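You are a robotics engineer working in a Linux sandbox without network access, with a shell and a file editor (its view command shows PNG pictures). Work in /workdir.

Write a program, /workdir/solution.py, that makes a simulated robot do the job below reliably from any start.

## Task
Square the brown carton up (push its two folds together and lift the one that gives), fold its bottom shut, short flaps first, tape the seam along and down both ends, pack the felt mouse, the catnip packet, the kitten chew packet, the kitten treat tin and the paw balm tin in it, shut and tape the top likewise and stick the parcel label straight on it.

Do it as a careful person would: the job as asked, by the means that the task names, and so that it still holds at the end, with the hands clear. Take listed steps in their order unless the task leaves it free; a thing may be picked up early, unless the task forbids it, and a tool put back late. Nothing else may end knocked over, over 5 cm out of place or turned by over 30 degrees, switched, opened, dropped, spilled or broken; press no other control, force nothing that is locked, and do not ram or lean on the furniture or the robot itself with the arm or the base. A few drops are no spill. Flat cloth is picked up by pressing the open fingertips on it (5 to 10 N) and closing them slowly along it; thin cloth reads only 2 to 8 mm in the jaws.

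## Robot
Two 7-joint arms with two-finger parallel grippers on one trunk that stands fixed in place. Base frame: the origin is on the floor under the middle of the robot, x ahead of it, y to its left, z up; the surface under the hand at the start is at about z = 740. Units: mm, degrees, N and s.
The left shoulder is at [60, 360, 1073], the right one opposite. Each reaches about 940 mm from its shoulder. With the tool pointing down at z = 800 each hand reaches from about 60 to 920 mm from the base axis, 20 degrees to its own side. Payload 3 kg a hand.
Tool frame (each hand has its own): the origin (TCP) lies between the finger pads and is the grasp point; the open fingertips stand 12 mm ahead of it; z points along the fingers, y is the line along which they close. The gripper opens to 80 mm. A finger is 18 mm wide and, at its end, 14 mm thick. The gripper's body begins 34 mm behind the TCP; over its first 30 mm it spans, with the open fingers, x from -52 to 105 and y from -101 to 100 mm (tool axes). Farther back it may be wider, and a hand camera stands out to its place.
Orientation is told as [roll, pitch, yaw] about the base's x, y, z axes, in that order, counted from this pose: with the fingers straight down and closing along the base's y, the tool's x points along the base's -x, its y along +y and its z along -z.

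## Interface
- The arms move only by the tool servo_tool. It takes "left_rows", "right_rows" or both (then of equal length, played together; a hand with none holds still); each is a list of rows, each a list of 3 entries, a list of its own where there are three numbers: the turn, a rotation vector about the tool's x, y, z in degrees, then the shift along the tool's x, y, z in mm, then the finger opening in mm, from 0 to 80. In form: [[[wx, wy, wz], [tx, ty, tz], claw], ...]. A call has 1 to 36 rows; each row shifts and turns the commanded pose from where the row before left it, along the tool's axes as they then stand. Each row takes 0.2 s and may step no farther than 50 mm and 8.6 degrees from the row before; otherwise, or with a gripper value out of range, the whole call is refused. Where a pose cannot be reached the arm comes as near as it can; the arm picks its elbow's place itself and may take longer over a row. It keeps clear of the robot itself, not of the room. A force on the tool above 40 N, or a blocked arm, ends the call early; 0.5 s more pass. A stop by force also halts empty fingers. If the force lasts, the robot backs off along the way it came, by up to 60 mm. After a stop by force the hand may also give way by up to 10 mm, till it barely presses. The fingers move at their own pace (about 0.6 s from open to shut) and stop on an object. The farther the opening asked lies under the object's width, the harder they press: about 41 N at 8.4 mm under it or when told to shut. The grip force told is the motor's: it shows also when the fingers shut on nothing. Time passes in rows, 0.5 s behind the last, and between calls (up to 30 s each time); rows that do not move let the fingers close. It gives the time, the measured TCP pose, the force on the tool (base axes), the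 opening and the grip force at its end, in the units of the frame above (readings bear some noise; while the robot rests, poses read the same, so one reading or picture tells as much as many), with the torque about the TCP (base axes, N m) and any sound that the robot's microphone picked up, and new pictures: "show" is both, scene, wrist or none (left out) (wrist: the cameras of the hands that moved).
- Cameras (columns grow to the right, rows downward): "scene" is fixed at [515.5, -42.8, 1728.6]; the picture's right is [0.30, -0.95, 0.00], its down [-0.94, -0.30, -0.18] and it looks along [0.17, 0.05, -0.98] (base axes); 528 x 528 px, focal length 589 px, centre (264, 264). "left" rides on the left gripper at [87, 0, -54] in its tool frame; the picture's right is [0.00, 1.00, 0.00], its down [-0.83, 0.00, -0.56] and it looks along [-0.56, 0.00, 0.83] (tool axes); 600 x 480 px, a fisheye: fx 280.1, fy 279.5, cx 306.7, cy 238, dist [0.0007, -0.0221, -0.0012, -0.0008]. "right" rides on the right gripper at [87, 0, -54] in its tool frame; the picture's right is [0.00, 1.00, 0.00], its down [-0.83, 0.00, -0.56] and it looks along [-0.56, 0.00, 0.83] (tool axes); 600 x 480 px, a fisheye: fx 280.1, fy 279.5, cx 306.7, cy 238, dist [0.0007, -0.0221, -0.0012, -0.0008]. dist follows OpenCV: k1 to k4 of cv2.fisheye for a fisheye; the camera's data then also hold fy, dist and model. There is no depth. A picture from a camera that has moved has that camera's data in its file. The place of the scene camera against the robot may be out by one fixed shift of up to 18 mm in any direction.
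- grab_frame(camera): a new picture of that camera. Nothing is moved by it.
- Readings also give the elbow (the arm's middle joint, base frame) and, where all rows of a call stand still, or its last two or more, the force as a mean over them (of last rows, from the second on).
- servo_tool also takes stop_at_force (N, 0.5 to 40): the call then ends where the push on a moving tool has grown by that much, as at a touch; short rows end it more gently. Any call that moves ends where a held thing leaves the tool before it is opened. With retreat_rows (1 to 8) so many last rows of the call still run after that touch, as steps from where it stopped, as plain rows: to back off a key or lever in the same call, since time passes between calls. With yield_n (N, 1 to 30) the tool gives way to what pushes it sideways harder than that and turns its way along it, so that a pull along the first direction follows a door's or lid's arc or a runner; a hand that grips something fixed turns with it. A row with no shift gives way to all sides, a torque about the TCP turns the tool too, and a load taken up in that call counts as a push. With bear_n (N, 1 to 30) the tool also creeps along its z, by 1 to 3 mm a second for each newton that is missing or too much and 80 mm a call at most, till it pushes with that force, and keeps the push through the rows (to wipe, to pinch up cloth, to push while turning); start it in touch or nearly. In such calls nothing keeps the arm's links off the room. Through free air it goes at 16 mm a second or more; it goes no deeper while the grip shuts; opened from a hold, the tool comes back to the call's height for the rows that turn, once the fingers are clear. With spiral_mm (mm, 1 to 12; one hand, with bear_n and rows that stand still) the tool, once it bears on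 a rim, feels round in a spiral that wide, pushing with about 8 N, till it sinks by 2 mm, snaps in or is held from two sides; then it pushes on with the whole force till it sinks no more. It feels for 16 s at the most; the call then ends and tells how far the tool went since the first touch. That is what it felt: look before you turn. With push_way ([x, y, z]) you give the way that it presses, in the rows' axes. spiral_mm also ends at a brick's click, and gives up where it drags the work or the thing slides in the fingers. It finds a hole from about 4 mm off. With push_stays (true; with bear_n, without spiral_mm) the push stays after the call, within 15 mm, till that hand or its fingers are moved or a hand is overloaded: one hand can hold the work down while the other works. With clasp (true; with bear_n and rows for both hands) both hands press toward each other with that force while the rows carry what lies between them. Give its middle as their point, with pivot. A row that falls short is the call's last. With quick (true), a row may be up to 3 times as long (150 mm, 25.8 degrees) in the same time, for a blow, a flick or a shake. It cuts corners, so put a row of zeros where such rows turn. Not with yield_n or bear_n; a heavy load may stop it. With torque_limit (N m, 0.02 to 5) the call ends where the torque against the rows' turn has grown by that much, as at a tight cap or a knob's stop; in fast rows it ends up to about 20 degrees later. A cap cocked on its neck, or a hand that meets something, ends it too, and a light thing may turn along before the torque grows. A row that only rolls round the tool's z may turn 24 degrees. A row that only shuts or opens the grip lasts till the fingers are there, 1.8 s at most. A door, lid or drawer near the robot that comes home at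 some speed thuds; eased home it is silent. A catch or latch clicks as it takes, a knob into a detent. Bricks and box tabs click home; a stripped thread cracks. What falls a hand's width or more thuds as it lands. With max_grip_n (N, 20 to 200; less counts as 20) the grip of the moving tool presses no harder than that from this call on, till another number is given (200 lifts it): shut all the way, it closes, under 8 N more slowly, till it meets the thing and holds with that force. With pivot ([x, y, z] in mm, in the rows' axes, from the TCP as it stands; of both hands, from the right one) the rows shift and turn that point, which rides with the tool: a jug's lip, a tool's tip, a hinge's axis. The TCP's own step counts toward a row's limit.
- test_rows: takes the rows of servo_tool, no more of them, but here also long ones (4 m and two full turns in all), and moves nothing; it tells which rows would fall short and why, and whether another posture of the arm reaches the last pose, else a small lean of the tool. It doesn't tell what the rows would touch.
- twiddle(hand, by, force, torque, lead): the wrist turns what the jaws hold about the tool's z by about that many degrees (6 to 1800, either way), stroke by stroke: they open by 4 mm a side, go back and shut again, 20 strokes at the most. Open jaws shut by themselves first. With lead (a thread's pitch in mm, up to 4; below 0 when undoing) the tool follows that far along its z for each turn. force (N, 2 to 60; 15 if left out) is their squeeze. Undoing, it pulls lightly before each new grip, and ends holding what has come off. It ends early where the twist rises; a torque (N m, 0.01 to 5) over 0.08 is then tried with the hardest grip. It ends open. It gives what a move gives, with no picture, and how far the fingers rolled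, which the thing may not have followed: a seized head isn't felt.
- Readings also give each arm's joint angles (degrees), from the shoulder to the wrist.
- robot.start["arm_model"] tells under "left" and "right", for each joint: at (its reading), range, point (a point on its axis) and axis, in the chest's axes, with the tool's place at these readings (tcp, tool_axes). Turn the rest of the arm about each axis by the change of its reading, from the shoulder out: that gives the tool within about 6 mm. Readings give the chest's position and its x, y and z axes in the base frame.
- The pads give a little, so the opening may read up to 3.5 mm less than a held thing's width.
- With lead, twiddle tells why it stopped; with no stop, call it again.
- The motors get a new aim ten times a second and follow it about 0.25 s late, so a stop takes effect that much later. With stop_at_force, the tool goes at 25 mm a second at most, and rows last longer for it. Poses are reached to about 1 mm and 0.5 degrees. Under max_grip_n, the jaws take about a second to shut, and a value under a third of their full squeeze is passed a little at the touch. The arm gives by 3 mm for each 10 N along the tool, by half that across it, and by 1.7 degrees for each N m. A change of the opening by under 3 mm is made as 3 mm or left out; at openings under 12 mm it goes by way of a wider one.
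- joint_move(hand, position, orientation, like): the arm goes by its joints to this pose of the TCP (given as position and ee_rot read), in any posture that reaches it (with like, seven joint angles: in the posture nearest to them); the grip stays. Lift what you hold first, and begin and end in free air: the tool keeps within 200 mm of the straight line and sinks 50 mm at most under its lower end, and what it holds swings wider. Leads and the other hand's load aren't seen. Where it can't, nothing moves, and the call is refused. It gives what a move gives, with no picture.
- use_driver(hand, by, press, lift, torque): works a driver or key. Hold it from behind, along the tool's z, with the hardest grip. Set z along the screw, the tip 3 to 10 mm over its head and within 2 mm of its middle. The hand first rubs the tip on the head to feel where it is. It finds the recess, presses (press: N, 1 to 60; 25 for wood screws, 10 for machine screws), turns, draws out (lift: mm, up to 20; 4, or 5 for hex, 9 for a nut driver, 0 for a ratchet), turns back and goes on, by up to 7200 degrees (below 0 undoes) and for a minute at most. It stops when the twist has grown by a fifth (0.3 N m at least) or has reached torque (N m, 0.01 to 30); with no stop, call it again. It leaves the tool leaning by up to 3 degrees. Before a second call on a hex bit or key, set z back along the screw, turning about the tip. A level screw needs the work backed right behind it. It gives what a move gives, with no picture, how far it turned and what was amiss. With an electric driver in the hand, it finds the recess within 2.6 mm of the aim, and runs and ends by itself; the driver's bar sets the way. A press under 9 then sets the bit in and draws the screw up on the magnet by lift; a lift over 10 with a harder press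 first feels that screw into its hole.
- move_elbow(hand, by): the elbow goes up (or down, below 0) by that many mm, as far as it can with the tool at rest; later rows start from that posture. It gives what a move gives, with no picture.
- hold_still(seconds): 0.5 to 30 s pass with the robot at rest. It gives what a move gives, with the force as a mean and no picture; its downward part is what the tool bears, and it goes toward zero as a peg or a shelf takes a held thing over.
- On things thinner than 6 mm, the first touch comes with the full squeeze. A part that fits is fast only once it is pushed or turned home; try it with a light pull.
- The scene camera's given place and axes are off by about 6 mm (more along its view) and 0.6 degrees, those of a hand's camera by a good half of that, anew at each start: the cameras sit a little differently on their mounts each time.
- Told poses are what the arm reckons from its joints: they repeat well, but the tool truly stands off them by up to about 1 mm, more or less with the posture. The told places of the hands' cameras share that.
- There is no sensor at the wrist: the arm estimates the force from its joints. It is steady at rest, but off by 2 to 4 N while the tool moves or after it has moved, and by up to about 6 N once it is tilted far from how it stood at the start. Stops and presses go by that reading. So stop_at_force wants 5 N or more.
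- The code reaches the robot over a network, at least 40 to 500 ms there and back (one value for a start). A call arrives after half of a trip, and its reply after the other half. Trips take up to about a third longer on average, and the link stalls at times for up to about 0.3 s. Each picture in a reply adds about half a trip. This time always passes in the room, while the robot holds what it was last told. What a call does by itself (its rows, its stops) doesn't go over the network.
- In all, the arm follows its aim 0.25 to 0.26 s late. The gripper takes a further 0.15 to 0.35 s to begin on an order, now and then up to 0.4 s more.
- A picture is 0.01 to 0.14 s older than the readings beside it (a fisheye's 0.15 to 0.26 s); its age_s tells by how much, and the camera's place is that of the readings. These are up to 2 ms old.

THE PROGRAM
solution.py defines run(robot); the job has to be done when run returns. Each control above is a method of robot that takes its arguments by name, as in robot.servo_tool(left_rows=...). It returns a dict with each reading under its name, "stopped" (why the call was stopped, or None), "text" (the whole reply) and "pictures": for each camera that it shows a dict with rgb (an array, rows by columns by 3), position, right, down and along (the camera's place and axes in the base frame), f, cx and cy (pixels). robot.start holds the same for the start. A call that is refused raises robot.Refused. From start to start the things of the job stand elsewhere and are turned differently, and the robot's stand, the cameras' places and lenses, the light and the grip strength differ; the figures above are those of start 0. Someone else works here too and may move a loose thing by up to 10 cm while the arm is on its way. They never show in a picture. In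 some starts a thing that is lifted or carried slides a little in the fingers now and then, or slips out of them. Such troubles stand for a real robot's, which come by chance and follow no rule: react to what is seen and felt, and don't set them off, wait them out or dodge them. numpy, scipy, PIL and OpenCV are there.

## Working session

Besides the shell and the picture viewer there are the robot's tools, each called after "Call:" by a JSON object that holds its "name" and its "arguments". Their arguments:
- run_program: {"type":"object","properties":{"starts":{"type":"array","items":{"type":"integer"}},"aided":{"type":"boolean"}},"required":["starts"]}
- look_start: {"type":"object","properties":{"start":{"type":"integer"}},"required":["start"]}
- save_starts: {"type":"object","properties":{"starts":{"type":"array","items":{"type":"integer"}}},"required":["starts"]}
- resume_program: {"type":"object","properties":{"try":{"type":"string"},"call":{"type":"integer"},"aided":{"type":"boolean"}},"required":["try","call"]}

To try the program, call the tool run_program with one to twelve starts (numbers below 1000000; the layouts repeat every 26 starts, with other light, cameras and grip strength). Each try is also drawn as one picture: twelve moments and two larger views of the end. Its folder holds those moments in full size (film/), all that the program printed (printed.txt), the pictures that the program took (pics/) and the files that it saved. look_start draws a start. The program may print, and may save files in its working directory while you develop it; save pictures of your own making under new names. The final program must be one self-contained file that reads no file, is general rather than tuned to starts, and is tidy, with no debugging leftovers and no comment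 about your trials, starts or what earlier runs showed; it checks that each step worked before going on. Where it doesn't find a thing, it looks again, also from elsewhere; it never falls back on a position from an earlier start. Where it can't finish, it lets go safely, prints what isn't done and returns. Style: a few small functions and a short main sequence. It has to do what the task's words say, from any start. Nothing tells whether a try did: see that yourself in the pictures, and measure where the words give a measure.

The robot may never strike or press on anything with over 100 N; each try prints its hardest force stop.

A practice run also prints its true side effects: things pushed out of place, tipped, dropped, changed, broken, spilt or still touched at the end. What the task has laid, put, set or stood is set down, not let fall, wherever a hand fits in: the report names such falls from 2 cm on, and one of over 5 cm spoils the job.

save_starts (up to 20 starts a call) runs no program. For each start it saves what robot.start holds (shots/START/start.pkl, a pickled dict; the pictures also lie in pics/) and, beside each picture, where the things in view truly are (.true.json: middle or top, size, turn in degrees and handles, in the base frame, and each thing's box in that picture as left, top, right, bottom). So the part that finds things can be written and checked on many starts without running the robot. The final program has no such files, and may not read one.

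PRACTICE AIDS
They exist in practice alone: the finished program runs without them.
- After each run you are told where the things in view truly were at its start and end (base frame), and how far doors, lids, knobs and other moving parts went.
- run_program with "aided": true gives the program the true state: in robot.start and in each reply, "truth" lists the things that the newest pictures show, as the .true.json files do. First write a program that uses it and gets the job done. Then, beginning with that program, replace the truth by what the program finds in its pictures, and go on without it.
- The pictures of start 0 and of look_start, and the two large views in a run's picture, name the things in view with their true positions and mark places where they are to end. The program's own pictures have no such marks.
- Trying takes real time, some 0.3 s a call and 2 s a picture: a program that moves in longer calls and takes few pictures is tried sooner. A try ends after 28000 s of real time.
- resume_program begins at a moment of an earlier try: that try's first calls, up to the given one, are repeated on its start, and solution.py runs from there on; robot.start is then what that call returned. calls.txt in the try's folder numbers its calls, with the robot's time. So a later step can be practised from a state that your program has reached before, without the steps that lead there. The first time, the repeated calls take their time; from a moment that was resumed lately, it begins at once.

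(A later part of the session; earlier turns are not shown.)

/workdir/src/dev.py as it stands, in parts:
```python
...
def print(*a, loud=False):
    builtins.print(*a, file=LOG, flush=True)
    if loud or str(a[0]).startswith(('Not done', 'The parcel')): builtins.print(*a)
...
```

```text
truly, parts that move: brown carton back wall turns from 90 (shut) to 0 (open) degrees: 178 at the start, 45 to 178 on the way, 92.3 at the end; brown carton back bottom flap turns from 90 (shut) to 0 (open) degrees: 0 at the start, -35.3 to 90.2 on the way, 90 at the end; brown carton right wall turns from 90 (shut) to 0 (open) degrees: 2 at the start, 2 to 135 on the way, 87.7 at the end; brown carton right bottom flap turns from 90 (shut) to 0 (open) degrees: -0 at the start, -0 to 91.7 on the way, 89.7 at the end; brown carton back top flap turns from 90 (shut) to 0 (open) degrees: 0 at the start, -34.8 to 90.3 on the way, 90.2 at the end; brown carton right top flap turns from 90 (shut) to 0 (open) degrees: -0 at the start, -1.4 to 91 on the way, 89.9 at the end; brown carton left wall turns from 90 (shut) to 0 (open) degrees: 2 at the start, 2 to 135 on the way, 87.7 at the end; brown carton left top flap turns from 90 (shut) to 0 (open) degrees: 0 at the start, -1.5 to 91 on the way, 89.9 at the end
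The parcel is done.

start 1034: the program ran to its end; ended at 1073 s after 491 calls; force stops 0; side effects: none; picture: runs/134_start1034/film.png
truly, at the start (base frame, mm): brown carton middle [668.0, -23.0, 742.0], turned -90.0 degrees; felt mouse middle [661.0, 173.0, 762.0], turned 0.0 degrees; brown carton inside top [629.0, -22.0, 828.0], turned -90.0 degrees; catnip packet middle [836.0, 313.0, 766.0], turned -88.0 degrees; kitten chew packet middle [752.0, 315.0, 767.0], turned -93.0 degrees; kitten treat tin middle [836.0, 193.0, 771.0], turned -90.0 degrees; paw balm tin middle [756.0, 215.0, 764.0], turned -90.0 degrees; parcel label middle [583.0, 297.0, 825.0], turned -90.0 degrees; label feeder middle [609.0, 297.0, 787.0], turned -90.0 degrees; brown carton back bottom flap middle [578.0, -192.0, 752.0], turned to 0.0 degrees (shut 90.0, open 0.0); brown carton front bottom flap middle [579.0, -22.0, 742.0], turned to 0.0 degrees (shut 90.0, open 0.0); brown carton left bottom flap middle [583.0, 3.0, 749.0], turned to 0.0 degrees (shut 90.0, open 0.0); brown carton back wall middle [667.0, -192.0, 752.0], turned to 178.0 degrees (shut 90.0, open 0.0); brown carton left wall middle [668.0, 3.0, 749.0], turned to 2.0 degrees (shut 90.0, open 0.0); goods board middle [700.0, 255.0, 745.0], turned -90.0 degrees; brown carton back top flap middle [756.0, -193.0, 752.0], turned to 0.0 degrees (shut 90.0, open 0.0)
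truly, at the end (base frame, mm): brown carton middle [651.0, -220.0, 787.0], turned 161.0 degrees; parcel label middle [663.0, -176.0, 835.0], turned -109.0 degrees; label feeder middle [609.0, 297.0, 787.0], turned -90.0 degrees; blue tape gun middle [680.0, -392.0, 779.0], turned 10.0 degrees; brown carton front top flap middle [665.0, -179.0, 833.0], turned to 90.1 degrees (shut 90.0, open 0.0); tape gun board middle [687.0, -392.0, 745.0], turned -84.0 degrees; brown carton left top flap middle [741.0, -160.0, 829.0], turned to 89.9 degrees (shut 90.0, open 0.0); brown carton right top flap middle [612.0, -113.0, 829.0], turned to 89.9 degrees (shut 90.0, open 0.0); goods board middle [700.0, 255.0, 745.0], turned -90.0 degrees; brown carton back top flap middle [687.0, -94.0, 833.0], turned to 90.1 degrees (shut 90.0, open 0.0); brown carton left wall middle [782.0, -172.0, 787.0], turned to 87.7 degrees (shut 90.0, open 0.0); brown carton right wall middle [570.0, -100.0, 787.0], turned to 87.7 degrees (shut 90.0, open 0.0)
truly, parts that move: brown carton back bottom flap turns from 90 (shut) to 0 (open) degrees: 0 at the start, -35.3 to 90.3 on the way, 90 at the end; brown carton front bottom flap turns from 90 (shut) to 0 (open) degrees: 0 at the start, -1.5 to 90.3 on the way, 90 at the end; brown carton left bottom flap turns from 90 (shut) to 0 (open) degrees: 0 at the start, 0 to 91.4 on the way, 89.7 at the end; brown carton back wall turns from 90 (shut) to 0 (open) degrees: 178 at the start, 45 to 178 on the way, 92.3 at the end; brown carton left wall turns from 90 (shut) to 0 (open) degrees: 2 at the start, 2 to 135 on the way, 87.7 at the end; brown carton back top flap turns from 90 (shut) to 0 (open) degrees: 0 at the start, -35.1 to 90.3 on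 the way, 90.1 at the end; brown carton right wall turns from 90 (shut) to 0 (open) degrees: 2 at the start, 2 to 135 on the way, 87.7 at the end; brown carton right top flap turns from 90 (shut) to 0 (open) degrees: -0 at the start, -1.5 to 90.7 on the way, 89.9 at the end
The parcel is done.

start 1035: the program ran to its end; ended at 976 s after 488 calls; force stops 0; side effects: none; picture: runs/134_start1035/film.png
truly, at the start (base frame, mm): felt mouse middle [667.0, 175.0, 762.0], turned 0.0 degrees; brown carton inside top [618.0, 5.0, 828.0], turned -113.0 degrees; catnip packet middle [842.0, 315.0, 766.0], turned -88.0 degrees; kitten chew packet middle [758.0, 317.0, 767.0], turned -93.0 degrees; kitten treat tin middle [842.0, 195.0, 771.0], turned -90.0 degrees; paw balm tin middle [762.0, 217.0, 764.0], turned -90.0 degrees; parcel label middle [589.0, 299.0, 825.0], turned -90.0 degrees; tea towel middle [450.0, 702.0, 882.0], its own corners [[283.0, 815.0, 880.0], [285.0, 811.0, 882.0], [292.0, 812.0, 883.0], [296.0, 812.0, 886.0]], 27% lying open; ironing board middle [350.0, 700.0, 439.0], turned 0.0 degrees; brown carton back bottom flap middle [508.0, -133.0, 752.0], turned to 0.0 degrees (shut 90.0, open 0.0); brown carton right bottom flap middle [502.0, -157.0, 745.0], turned to -0.0 degrees (shut 90.0, open 0.0); brown carton back wall middle [590.0, -167.0, 752.0], turned to 178.0 degrees (shut 90.0, open 0.0); brown carton front bottom flap middle [573.0, 24.0, 742.0], turned to 0.0 degrees (shut 90.0, open 0.0); brown carton right wall middle [580.0, -190.0, 745.0], turned to 2.0 degrees (shut 90.0, open 0.0); brown carton left bottom flap middle [586.0, 46.0, 749.0], turned to 0.0 degrees (shut 90.0, open 0.0); brown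 carton left wall middle [664.0, 13.0, 749.0], turned to 2.0 degrees (shut 90.0, open 0.0)
truly, at the end (base frame, mm): brown carton middle [647.0, -223.0, 787.0], turned 160.0 degrees; parcel label middle [656.0, -177.0, 835.0], turned -110.0 degrees; label feeder middle [614.0, 299.0, 787.0], turned -90.0 degrees; brown carton front top flap middle [662.0, -182.0, 833.0], turned to 90.2 degrees (shut 90.0, open 0.0); blue tape gun middle [671.0, -430.0, 779.0], turned -6.0 degrees; tape gun board middle [678.0, -432.0, 745.0], turned -98.0 degrees; brown carton left top flap middle [737.0, -165.0, 829.0], turned to 89.9 degrees (shut 90.0, open 0.0); brown carton right top flap middle [609.0, -115.0, 829.0], turned to 89.9 degrees (shut 90.0, open 0.0); goods board middle [706.0, 257.0, 745.0], turned -90.0 degrees; brown carton back top flap middle [685.0, -98.0, 833.0], turned to 90.2 degrees (shut 90.0, open 0.0); brown carton right wall middle [568.0, -102.0, 787.0], turned to 87.7 degrees (shut 90.0, open 0.0)
truly, parts that move: brown carton back bottom flap turns from 90 (shut) to 0 (open) degrees: 0 at the start, -35.2 to 90.3 on the way, 90 at the end; brown carton right bottom flap turns from 90 (shut) to 0 (open) degrees: -0 at the start, -0 to 92.2 on the way, 89.7 at the end; brown carton back wall turns from 90 (shut) to 0 (open) degrees: 178 at the start, 45 to 178 on the way, 92.3 at the end; brown carton front bottom flap turns from 90 (shut) to 0 (open) degrees: 0 at the start, -1.5 to 90.3 on the way, 90 at the end; brown carton right wall turns from 90 (shut) to 0 (open) degrees: 2 at the start, 2 to 135 on the way, 87.7 at the end; brown carton left bottom flap turns from 90 (shut) to 0 (open) degrees: 0 at the start, 0 to 92 on the way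, 89.7 at the end; brown carton left wall turns from 90 (shut) to 0 (open) degrees: 2 at the start, 2 to 135 on the way, 87.7 at the end; brown carton right top flap turns from 90 (shut) to 0 (open) degrees: -0 at the start, -1.4 to 91.5 on the way, 89.9 at the end
The parcel is done.

start 1036: the program ran to its end; ended at 1084 s after 503 calls; force stops 0; side effects: none; picture: runs/134_start1036/film.png
truly, at the start (base frame, mm): brown carton middle [678.0, -39.0, 742.0], turned -86.0 degrees; felt mouse middle [711.0, 123.0, 762.0], turned 0.0 degrees; brown carton inside top [639.0, -42.0, 828.0], turned -86.0 degrees; catnip packet middle [886.0, 263.0, 766.0], turned -88.0 degrees; kitten chew packet middle [802.0, 265.0, 767.0], turned -93.0 degrees; kitten treat tin middle [886.0, 143.0, 771.0], turned -90.0 degrees; paw balm tin middle [806.0, 165.0, 764.0], turned -90.0 degrees; parcel label middle [633.0, 247.0, 825.0], turned -90.0 degrees; brown carton back bottom flap middle [601.0, -215.0, 752.0], turned to 0.1 degrees (shut 90.0, open 0.0); brown carton right bottom flap middle [606.0, -239.0, 745.0], turned to -0.1 degrees (shut 90.0, open 0.0); brown carton front bottom flap middle [590.0, -45.0, 742.0], turned to 0.0 degrees (shut 90.0, open 0.0); brown carton left bottom flap middle [592.0, -20.0, 749.0], turned to 0.1 degrees (shut 90.0, open 0.0); label feeder middle [659.0, 247.0, 787.0], turned -90.0 degrees; brown carton back wall middle [689.0, -209.0, 752.0], turned to 178.0 degrees (shut 90.0, open 0.0); brown carton right wall middle [691.0, -234.0, 745.0], turned to 2.0 degrees (shut 90.0, open 0.0); brown carton left wall middle [677.0, -14.0, 749.0], turned to 2.0 degrees (shut 90.0, open 0.0)
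truly, at the end (base frame, mm): brown carton middle [648.0, -222.0, 787.0], turned 160.0 degrees; parcel label middle [659.0, -176.0, 835.0], turned -110.0 degrees; brown carton front top flap middle [663.0, -181.0, 833.0], turned to 90.2 degrees (shut 90.0, open 0.0); label feeder middle [659.0, 247.0, 787.0], turned -90.0 degrees; blue tape gun middle [712.0, -467.0, 779.0], turned 1.0 degrees; tea towel middle [500.0, 652.0, 882.0], its own corners [[333.0, 765.0, 880.0], [335.0, 761.0, 882.0], [342.0, 762.0, 883.0], [346.0, 762.0, 886.0]], 27% lying open; brown carton left top flap middle [739.0, -165.0, 829.0], turned to 89.9 degrees (shut 90.0, open 0.0); brown carton right top flap middle [612.0, -114.0, 829.0], turned to 89.9 degrees (shut 90.0, open 0.0); tape gun board middle [718.0, -467.0, 745.0], turned -93.0 degrees; brown carton back top flap middle [688.0, -97.0, 833.0], turned to 90.2 degrees (shut 90.0, open 0.0); brown carton left wall middle [780.0, -178.0, 787.0], turned to 87.7 degrees (shut 90.0, open 0.0); brown carton right wall middle [571.0, -100.0, 787.0], turned to 87.7 degrees (shut 90.0, open 0.0); goods board middle [750.0, 205.0, 745.0], turned -90.0 degrees; ironing board middle [400.0, 650.0, 439.0], turned 0.0 degrees
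truly, parts that move: brown carton back bottom flap turns from 90 (shut) to 0 (open) degrees: 0.1 at the start, -34.9 to 90.3 on the way, 90 at the end; brown carton right bottom flap turns from 90 (shut) to 0 (open) degrees: -0.1 at the start, -0.1 to 90.8 on the way, 89.7 at the end; brown carton front bottom flap turns from 90 (shut) to 0 (open) degrees: 0 at the start, -1.5 to 90.3 on the way, 90 at the end; brown carton left bottom flap turns from 90 (shut) to 0 (open) degrees: 0.1 at the start, 0.1 to 90.8 on the way, 89.7 at the end; brown carton back wall turns from 90 (shut) to 0 (open) degrees: 178 at the start, 45.2 to 178 on the way, 92.3 at the end; brown carton right wall turns from 90 (shut) to 0 (open) degrees: 2 at the start, 2 to 134.8 on the way, 87.7 at the end; brown carton left wall turns from 90 (shut) to 0 (open) degrees: 2 at the start, 2 to 134.8 on the way, 87.7 at the end; brown carton right top flap turns from 90 (shut) to 0 (open) degrees: -0.1 at the start, -1.1 to 91.1 on the way, 89.9 at the end
The parcel is done.
```

```bash
cd /workdir && cmp solution.py old/final_134.py && echo same && wc -l solution.py && ls runs | grep '^134' && ls runs/134_start1027 && ls runs/134_start1027/film && ls runs/134_start1027/pics | tail -30 && cat mm.py
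```

```text
same
1701 solution.py
134_start1025
134_start1026
134_start1027
134_start1028
134_start1029
134_start1030
134_start1031
134_start1032
134_start1033
134_start1034
134_start1035
134_start1036
calls.txt
film
film.png
pics
printed.txt
solution.py
00_0s.png
01_61s.png
02_87s.png
03_134s.png
04_171s.png
05_249s.png
06_315s.png
07_440s.png
08_553s.png
09_765s.png
10_897s.png
11_1008s.png
427_left.json
427_left.png
430_right.json
430_right.png
433_right.json
433_right.png
438_right.json
438_right.png
443_right.json
443_right.png
445_right.json
445_right.png
496_left.json
496_left.png
497_right.json
497_right.png
498_left.json
498_left.png
499_right.json
499_right.png
502_left.json
502_left.png
514_left.json
514_left.png
517_right.json
517_right.png
534_right.json
534_right.png
535_right.json
535_right.png
import sys
from PIL import Image, ImageDraw
cols=int(sys.argv[1]); sc=float(sys.argv[2]); fs=sys.argv[3:]
ims=[]
for f in fs:
    r,s,n=f.split(':')
    im=Image.open('runs/%s_start%s/pics/%s.png'%(r,s,n)).convert('RGB')
    im=im.resize((int(im.width*sc),int(im.height*sc)),Image.LANCZOS)
    ImageDraw.Draw(im).text((4,4),f,fill=(255,0,0))
    ims.append(im)
w,h=ims[0].size
M=Image.new('RGB',(w*cols,h*((len(ims)+cols-1)//cols)))
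for i,im in enumerate(ims): M.paste(im,((i%cols)*w,(i//cols)*h))
M.save('v/a.png')
```

View /workdir/runs/134_start1027/film.png

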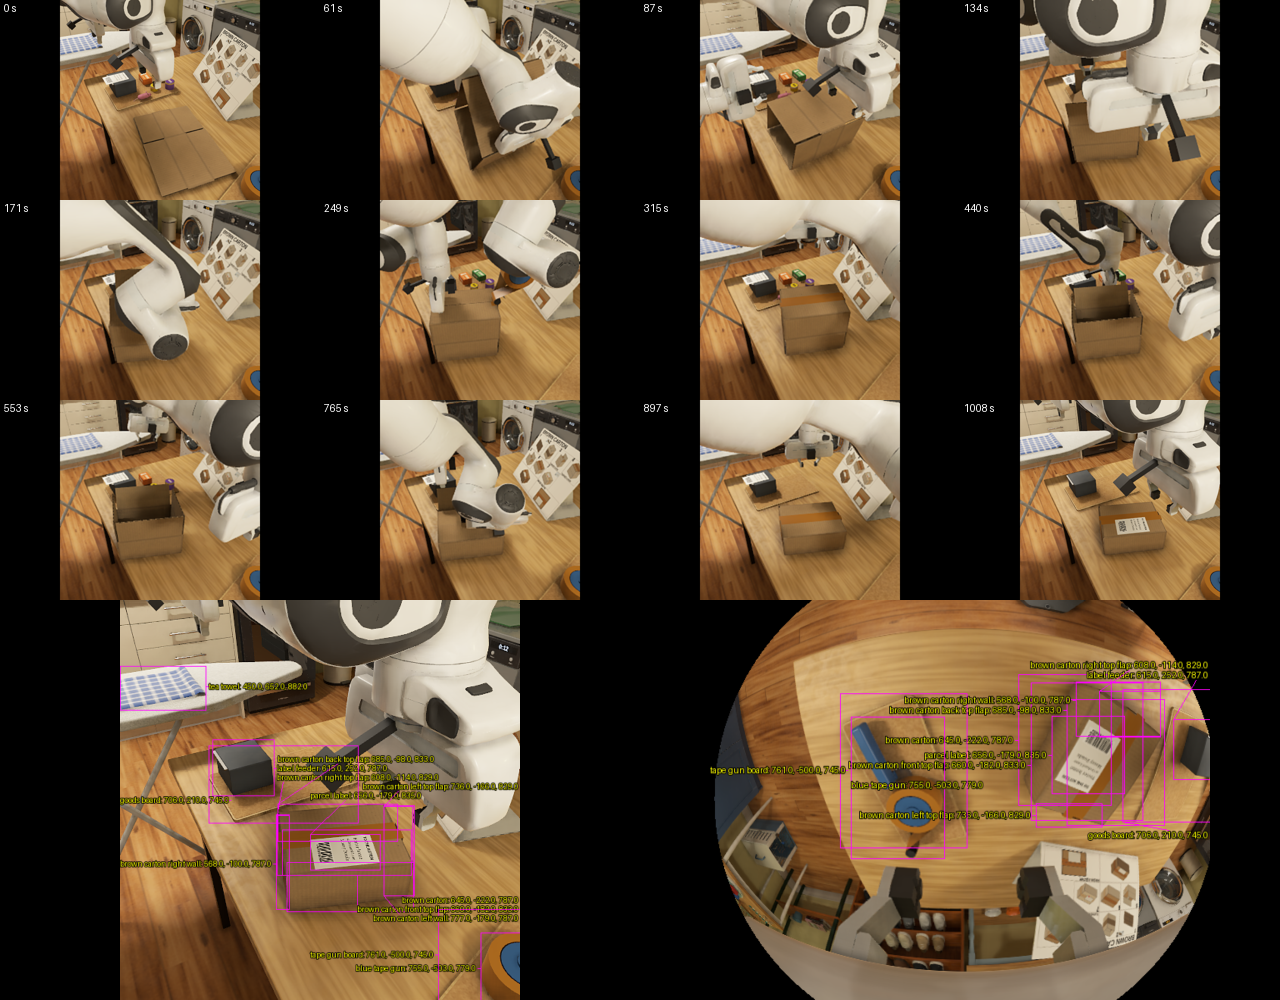

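```bash
cd /workdir && for s in $(seq 1025 1036); do echo "== $s"; cat runs/134_start$s/printed.txt; python3 -c "
from PIL import Image
print(Image.open('runs/134_start$s/film.png').size)"; done; ls runs/134_start1027/pics/*.png | xargs -n1 basename | tr '\n' ' '
```

```text
== 1025
The parcel is done.
(1280, 1000)
== 1026
The parcel is done.
(1280, 1000)
== 1027
The parcel is done.
(1280, 1000)
== 1028
While trying to pack the paw balm tin: the paw balm tin is not well in the fingers.
The parcel is done.
(1280, 1000)
== 1029
While trying to pack the kitten treat tin: the kitten treat tin is not well in the fingers.
The parcel is done.
(1280, 1000)
== 1030
The tape gun has slid in the fingers.
The tape gun has slid in the fingers.
The tape gun has slid in the fingers.
The tape gun has slid in the fingers.
The parcel is done.
(1280, 1000)
== 1031
While trying to pack the paw balm tin: stopped in row 4 (left hand): the held thing left the tool; the commanded pose is now the measured one.
While trying to pack the paw balm tin: the paw balm tin is not well in the fingers.
The parcel is done.
(1280, 1000)
== 1032
While trying to pack the paw balm tin: stopped in row 11 (left hand): the held thing left the tool; the commanded pose is now the measured one.
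While trying to pack the paw balm tin: the paw balm tin cannot be found.
While trying to pack the paw balm tin: the paw balm tin cannot be found.
While trying to pack the paw balm tin: the paw balm tin cannot be found.
While trying to pack the paw balm tin: the paw balm tin cannot be found.
While trying to pack the paw balm tin: the paw balm tin cannot be found.
While trying to pack the paw balm tin: the paw balm tin cannot be found.
Not done: pack the paw balm tin, see that nothing is left out, shut and tape its top, stick the label on.
(1280, 1000)
== 1033
The parcel is done.
(1280, 1000)
== 1034
The parcel is done.
(1280, 1000)
== 1035
The parcel is done.
(1280, 1000)
== 1036
The parcel is done.
(1280, 1000)
000_left.png 000_right.png 000_scene.png 002_left.png 003_right.png 005_left.png 006_right.png 007_left.png 008_right.png 010_left.png 013_left.png 014_right.png 017_left.png 018_right.png 039_left.png 040_right.png 043_left.png 044_right.png 057_right.png 058_left.png 070_left.png 077_right.png 084_left.png 093_left.png 095_left.png 103_right.png 104_left.png 105_right.png 111_right.png 112_left.png 115_right.png 118_right.png 124_right.png 129_right.png 131_right.png 189_left.png 190_right.png 191_left.png 192_right.png 195_left.png 196_right.png 211_left.png 222_right.png 223_left.png 234_left.png 238_left.png 251_left.png 265_left.png 266_left.png 269_left.png 274_left.png 283_left.png 297_left.png 298_left.png 301_left.png 306_left.png 315_left.png 325_left.png 326_left.png 329_left.png 333_left.png 343_left.png 354_left.png 355_left.png 359_left.png 363_left.png 372_left.png 377_left.png 378_left.png 386_left.png 387_left.png 389_left.png 391_left.png 397_right.png 403_left.png 410_left.png 412_left.png 419_right.png 420_left.png 421_right.png 426_right.png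 427_left.png 430_right.png 433_right.png 438_right.png 443_right.png 445_right.png 496_left.png 497_right.png 498_left.png 499_right.png 502_left.png 514_left.png 517_right.png 534_right.png 535_right.png 
```

```bash
cd /workdir && cat src/d_tape.py
```

```text
# The tape gun. Its frame lies in its roller: x toward the nose, y toward the roll.
GUN_GRIP = hand((-186, 33.5, -9), X * sin(12) - Z * cos(12), -X)
NOSE_DOWN = turn(Y, 90) @ turn(X, 90)
HUB, HANDLE, TAIL = np.array([(-102.5, 59, 25), (-229.5, 34.5, 0), (-282, 33.5, 11)])
GUN_ON_BOARD, GUN_WEIGHT, GIVE = 779.0, 3.0, 0.3
END = HALF_L + CARD / 2
BLUE = ((-2, 0.6), (-0.36, 2))
OVER_GUN = hand((700, -430, 1000))


def gun_model(z, x, y, yaw):
    gun = level(x, y, z, yaw)
    edges, blocks = solid((gun @ frame(HANDLE), (64, 10, 13)))
    rings = ring(gun @ frame(HUB - Z), 55), ring(gun @ frame(HUB), 37.5), ring(gun @ shift(2.5, 1, 26), 12)
    return np.vstack([edges, *rings]), blocks


def gun_board(gun):
    return gun @ shift(-136.5, 51, -44), (170, 80, 15)


def spot_gun(view, home, near):
    """The gun on its board or, once its home there is known, on the table. Hub and handle are blue, but for glare."""
    def blueness(gun):
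        hub, handle = [view.shows(BLUE, apply(gun, points)).mean() for points in blue_parts]
        return (0.2 + hub) * handle

    blue_parts = HUB + CORNERS * (22, 22, 0), HANDLE + grid(range(-56, 57, 16), (0,), (13,))
    guns = [level(*patch[:2], GUN_ON_BOARD, yaw) @ shift(*-part[:2]) for part in (HUB, HANDLE)
            for patch in view.patches(BLUE, GUN_ON_BOARD + part[2])[:3] for yaw in range(-180, 180, 3)]
    guns = near + sorted(filter(blueness, guns), key=blueness, reverse=True)[:20]
    if not guns:
        return None
    z = GUN_ON_BOARD - 10 * (home is not None and gap([apply(guns[0], HUB) - 64 * Z], [gun_board(home)]) > 0)
    (x, y, yaw), quality = best_fit([view], partial(gun_model, z), map(spot, guns), (5, 7, 4))
    QUALITY[0] = quality  # DEV
    gun = level(x, y, z, yaw)
    return gun if quality > (0.2 if blueness(gun) > 0.1 else 0.28) else None


def see_gun(arms, home=None, near=()):
    return find(arms, 'tape gun', lambda views: spot_gun(views[0], home, list(near)), ('right',))


def seek_gun(arms, home):
    arms.jump('right', OVER_GUN, POSTURE['right gun'])
    arms.jaws('right', 55)
    return see_gun(arms, home)


def has_gun(arms):
    return arms.holds('right') and arms.width('right') > 10


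def draw_gun_near(arms, gun):
    """Press on the hub of a gun that lies out of reach, leaning no more than need be, and slide it nearer."""
    def on_hub(point):
        poses = [hand(point, -Z * cos(lean) - way * sin(lean), -way, BACK_EDGE) for lean in range(4, 45, 4)]
        return min(poses, key=partial(overreach, 'right'))

    way, hold = to_shoulder('right', gun @ GUN_GRIP), arms.aim['left']
    start, end = [on_hub(apply(gun, HUB) + far * way) for far in (0, overreach('right', gun @ GUN_GRIP) + 15)]
    arms.travel('right', frame(70 * way + 200 * Z) @ start, 44)
    arms.go(20, right=shift(z=20) @ start)
    arms.touch('right', 40, 3)
    arms.move(2, left=hold)  # The stop at the touch also eases the hand that holds the flaps down.
    show(arms, 'on hub %s' % start[:3, 3], ('right',), q=True)  # DEV
    arms.move(4, right=shift(z=(arms.aim['right'] - start)[2, 3]) @ end)
    show(arms, 'drawn', ('right',), q=True)  # DEV
    arms.nudge(right=200 * Z)
    arms.travel('right', OVER_GUN)


def gun_in_reach(arms, work, place):
    """Find the gun. To get at one that lies far off, the carton has to leave its place for a while."""
    gun = seek_gun(arms, work.gun)
    if not overreach('right', gun @ GUN_GRIP):
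        return gun
    slide_carton(arms, work, PLACE @ shift(-40, 40, place[2, 3]))
    for _ in range(3):
        if overreach('right', gun @ GUN_GRIP):
            draw_gun_near(arms, gun)
            gun = seek_gun(arms, work.gun)
    slide_carton(arms, work, place)
    return seek_gun(arms, work.gun)


def gun_seat(arms):
    """How far the held gun's roller sags, going by the handle's edges, and how much of its place the handle fills."""
    def model(y, z, pitch):
        return apply(tail @ shift(0, y, z) @ turn(Y, pitch), edges), ()

    view, tail = look(arms, 'right'), arms.pose('right') @ inverse(GUN_GRIP) @ frame(TAIL)
    edges = grid(range(0, 60, 6), (-10, 10), (0,))[:, None] + (0 * X, 6 * X)
    (y, z, pitch), _ = best_fit([view], model, CORNERS * 2, (2, 2, 2))
    points = apply(tail, grid(range(-4, 25), (-7, 0, 7), (0,)))
    red, _, blue = view.tones(points)[view.sees(points)].T
    seat = np.array([-z - TAIL[0] * sin(pitch), np.mean(red < np.maximum(blue - 0.25, np.log(30)))])
    report(arms, 'seat', np.array([y, z, pitch, seat[0], 100 * seat[1]]))  # DEV
    return seat


def keeps_seat(arms, seat):
    return (np.abs(gun_seat(arms) - seat) < (11, 0.2)).all()


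def swing_gun_home(arms, home):
    """Bring the gun over its place by the joints, which unwinds the arm."""
    with suppress(Trouble):
        arms.move(20, right=within_reach('right', shift(z=1220 - arms.aim['right'][2, 3]) @ arms.aim['right']))
    arms.jump('right', shift(z=380) @ home @ GUN_GRIP, POSTURE['down'])


def swing_gun_aside(arms):
    """Take the gun off the seam, wherever it stands, and raise it upright beside the carton."""
    gun, aside = inverse(PLACE) @ arms.aim['right'] @ inverse(GUN_GRIP), shift(-20, -200, 1010) @ NOSE_DOWN
    way = max(0, gun[1, 3] + 150)
    for pose in (frame(gun[:3, 3] + way * (Z / 4 - Y), between(gun, aside, way / 200)[:3, :3]), aside):
        with suppress(Trouble):
            arms.go(15, right=PLACE @ pose @ GUN_GRIP)


def take_gun(arms, gun, home):
    """Lift the gun by its handle, and tell how it sat in the fingers as they shut."""
    def above(gun, z):
        return within_reach('right', shift(z=z) @ gun @ GUN_GRIP, 5)

    def hover(gun):
        if arms.aim['right'][2, 3] > gun[2, 3] + 150:
            arms.travel('right', above(gun, 210))
        arms.go(right=above(gun, 110))

    gun = home_in(gun, hover, lambda gun: see_gun(arms, home, [gun]))
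    arms.go(right=above(gun, 50))
    arms.move(15, right=gun @ GUN_GRIP)
    if not 18 < arms.jaws('right', 0, grip=200) < 26:
        raise Trouble('the tape gun is not in the fingers')
    seat = gun_seat(arms)
    arms.move(10, right=above(gun, 60))
    arms.move(right=above(gun, 290))
    if not is_at(gun, home, 140):
        swing_gun_home(arms, home)
    return seat


def put_gun_back(arms, home):
    grip = home @ GUN_GRIP
    show(arms, 'gun away', ('right',), q=True)  # DEV
    try:
        arms.move(right=shift(z=280) @ grip)
    except Trouble:
        swing_gun_home(arms, home)
    show(arms, 'gun over', ('right',), q=True)  # DEV
    arms.move(20, right=shift(z=45) @ grip)
    arms.move(3, feel=7, right=shift(z=-2) @ grip)
    arms.jaws('right', 55)
    arms.nudge(right=150 * Z)


def roller(box, x, z, pitch, y=0):
    """The hand that holds the gun's roller at a place counted from the middle of the seam."""
    return box @ shift(x, y, CARD / 2 + z) @ turn(Y, -pitch) @ NOSE_DOWN @ GUN_GRIP


def lead_roller(arms, box, *keys, step=5):
    """Lead the roller through the keys, and tell by how much it is held back from the last along the seam."""
    arms.heard = ''  # DEV
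    arms.move(step, right=[roller(box, *key) for key in keys])
    back = inverse(box) @ (arms.pose('right') - arms.aim['right']) @ inverse(GUN_GRIP)
    print('  roller', np.array(keys[-1]), back[:3, 3], 'F', arms.force('right'), arms.last['right_moment'], 'w', arms.width('right'), arms.heard[6:], np.round(arms.last['right_joint angles']).astype(int))  # DEV
    return back[0, 3]


def roll_on_top(arms, box, stops, z):
    """Roll from stop to stop, and trim the roller's height for an even push. Gives the last height."""
    for x in stops:
        lead_roller(arms, box, (x, z, 0), step=8)
        push = (arms.force('right')[2] + GUN_WEIGHT + (arms.pose('right') - arms.aim['right'])[2, 3] / GIVE) / 2
        if 0 < x < 100 and push < 4:
            raise Trouble('the roller has lost the carton')
        z += np.clip((11 - push) * -GIVE, -3.5, 2)
    return z


def roll_on_wall(arms, box, side, pitch, z, last, give):
    """Press till the arm gives by so much or the gun begins to prise the jaws open, and keep that up while rolling."""
    x, width = END + 18, arms.width('right')
    free = lead_roller(arms, box, (side * x, z, pitch))
    while side * (last - z) > 0:
        back = side * (lead_roller(arms, box, (side * x, z, pitch), step=4) - free)
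        firm = back > give - 1 or arms.width('right') > width + 0.5
        x, z = x - np.clip(give - back, 0, 1 if firm else 2.5), z + side * (7 if firm else 0.5)
        if x < END - 8:
            raise Trouble("the roller does not meet the carton's end")
    lead_roller(arms, box, (side * x, last, pitch), step=4)
    return x


def bring_gun(arms, work, place):
    """Bring the roller behind the carton. A gun that has slid in the fingers is put back and taken anew."""
    for _ in range(3):
        seat = take_gun(arms, gun_in_reach(arms, work, place), work.gun)
        way = [roller(work.carton.frame, *key) for key in ((150, 90, 0), (138, -5, -25), (133, -38, -46))]
        arms.go(right=way[0])
        if keeps_seat(arms, seat):
            arms.go(right=way[1:])
            if keeps_seat(arms, seat):
                return
            arms.go(20, right=way[1::-1])
        print('The tape gun has slid in the fingers.')
        hold = arms.aim['left']
        put_gun_back(arms, work.gun)
        arms.move(2, left=hold)  # Setting the gun down eases the hand on the flaps too.
    raise Trouble('the tape gun does not keep its seat in the fingers')


def tape_far_end(arms, box):
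    """Roll up the far wall and onto the seam. Gives the roller's height."""
    x = roll_on_wall(arms, box, 1, -46, -38, -9, give=3.8)
    lead_roller(arms, box, (x + 4, 0, -46), (x + 3, 11, -46), (END, 17, -40), (END - 6, 17, -5))
    z = roll_on_top(arms, box, [END - 10] * 3 + [70], 11)
    lead_roller(arms, box, (64, z + 7, 0))
    return z


def tape_near_end(arms, box, z):
    """Roll down the near wall, while the left hand holds the carton, and tear the tape off.

    The gun lies as flat as the arm allows, so that the push on the roller has little leverage on the jaws."""
    lead_roller(arms, box, (-END + 2, z + 6, 10), (-END - 8, z + 5, 30), (-END - 18, 10, 52),
                (-END - 22, -2, 58), (-END - 22, -14, 68))
    hold = box @ hand((-5, 18, CARD / 2), -Z, Y, TIP)
    try:
        arms.go(left=[shift(z=45) @ hold, shift(z=8) @ hold])
        arms.touch('left', 20, 4.5)
        show(arms, 'hold')  # DEV
        roll_on_wall(arms, box, -1, 68, -15, -42, give=3.3)
    finally:
        lead_roller(arms, box, (-END - 35, -42, 63), (-END - 48, -14, 48, -35), (-END - 48, 35, 26, -125), step=25)


def tape_seam(arms, work):
    """Lay one strip from the far wall to the near one. The left hand holds the flaps till the tape does."""
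    box = work.carton.frame
    z = tape_far_end(arms, box)
    way = (676 - box[0, 3]) * (X - Y / 4)  # The gun can only get at the near end farther off.
    arms.nudge(4, left=way + 3 * unit(way), right=way)
    box = frame(way) @ box
    work.carton, aside = work.carton._replace(frame=box), box @ hand((30, 230, 110), -Z, Y)
    print('   expected', spot(box)); peek(arms, 'shifted', ('left',))  # DEV
    z = roll_on_top(arms, box, [56, 32], z)
    arms.nudge(10, left=30 * Z)
    arms.go(left=[box @ hand((-60, 110, 70)), aside])
    tape_near_end(arms, box, roll_on_top(arms, box, [-10, -60, -END + 6], z))
    arms.nudge(20, left=50 * Z)
    arms.go(left=aside)
    arms.go(right=roller(box, -60, 90, 0, -180))


def bare_places(arms, box):
    """Look at both ends of the carton; gives its frame and the parts of the seam that have no tape."""
    def taped(view, points, aside):
        tone = [view.tones(apply(box, points + y * Y)) for y in (-aside, aside, -55, 55)]
        yellow = [part[:, 1] - part[:, 2] for part in tone]
        print('    tape', np.minimum(*yellow[:2]) - np.minimum(*yellow[2:]) * 1)  # DEV
        return (np.minimum(*yellow[:2]) - np.minimum(*yellow[2:]) > 0.2).all()

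    box, bare = see_both_ends(arms, box), []
    for h, end, name in (('left', -1, 'near'), ('right', 1, 'far')):
        view = look(arms, h)
        if not taped(view, grid(end * np.arange(0, 101, 20), (0,), (CARD / 2,)), 9):
            bare.append('the %s half of the seam' % name)
        if not taped(view, grid((end * END,), (0,), (-12, -22, -32)), 5):
            bare.append('the %s end' % name)
    return box, bare


def shut_and_tape(arms, work):
    carton, work.carton = work.carton, work.carton._replace(flaps=(OPEN, *PART_SHUT, SHUT))
    work.carton = work.carton._replace(frame=shut_flaps(arms, carton), skew=None)
    place = taping_place(look(arms, 'right'), carton.frame[2, 3])
    print('   goal', spot(place))  # DEV
    slide_carton(arms, work, place)
    bring_gun(arms, work, place)
    tape_seam(arms, work)
    put_gun_back(arms, work.gun)
    box, bare = bare_places(arms, work.carton.frame)
    work.carton = work.carton._replace(frame=box)
    if bare:
        raise Trouble('there is no tape on ' + ' and '.join(bare))
```

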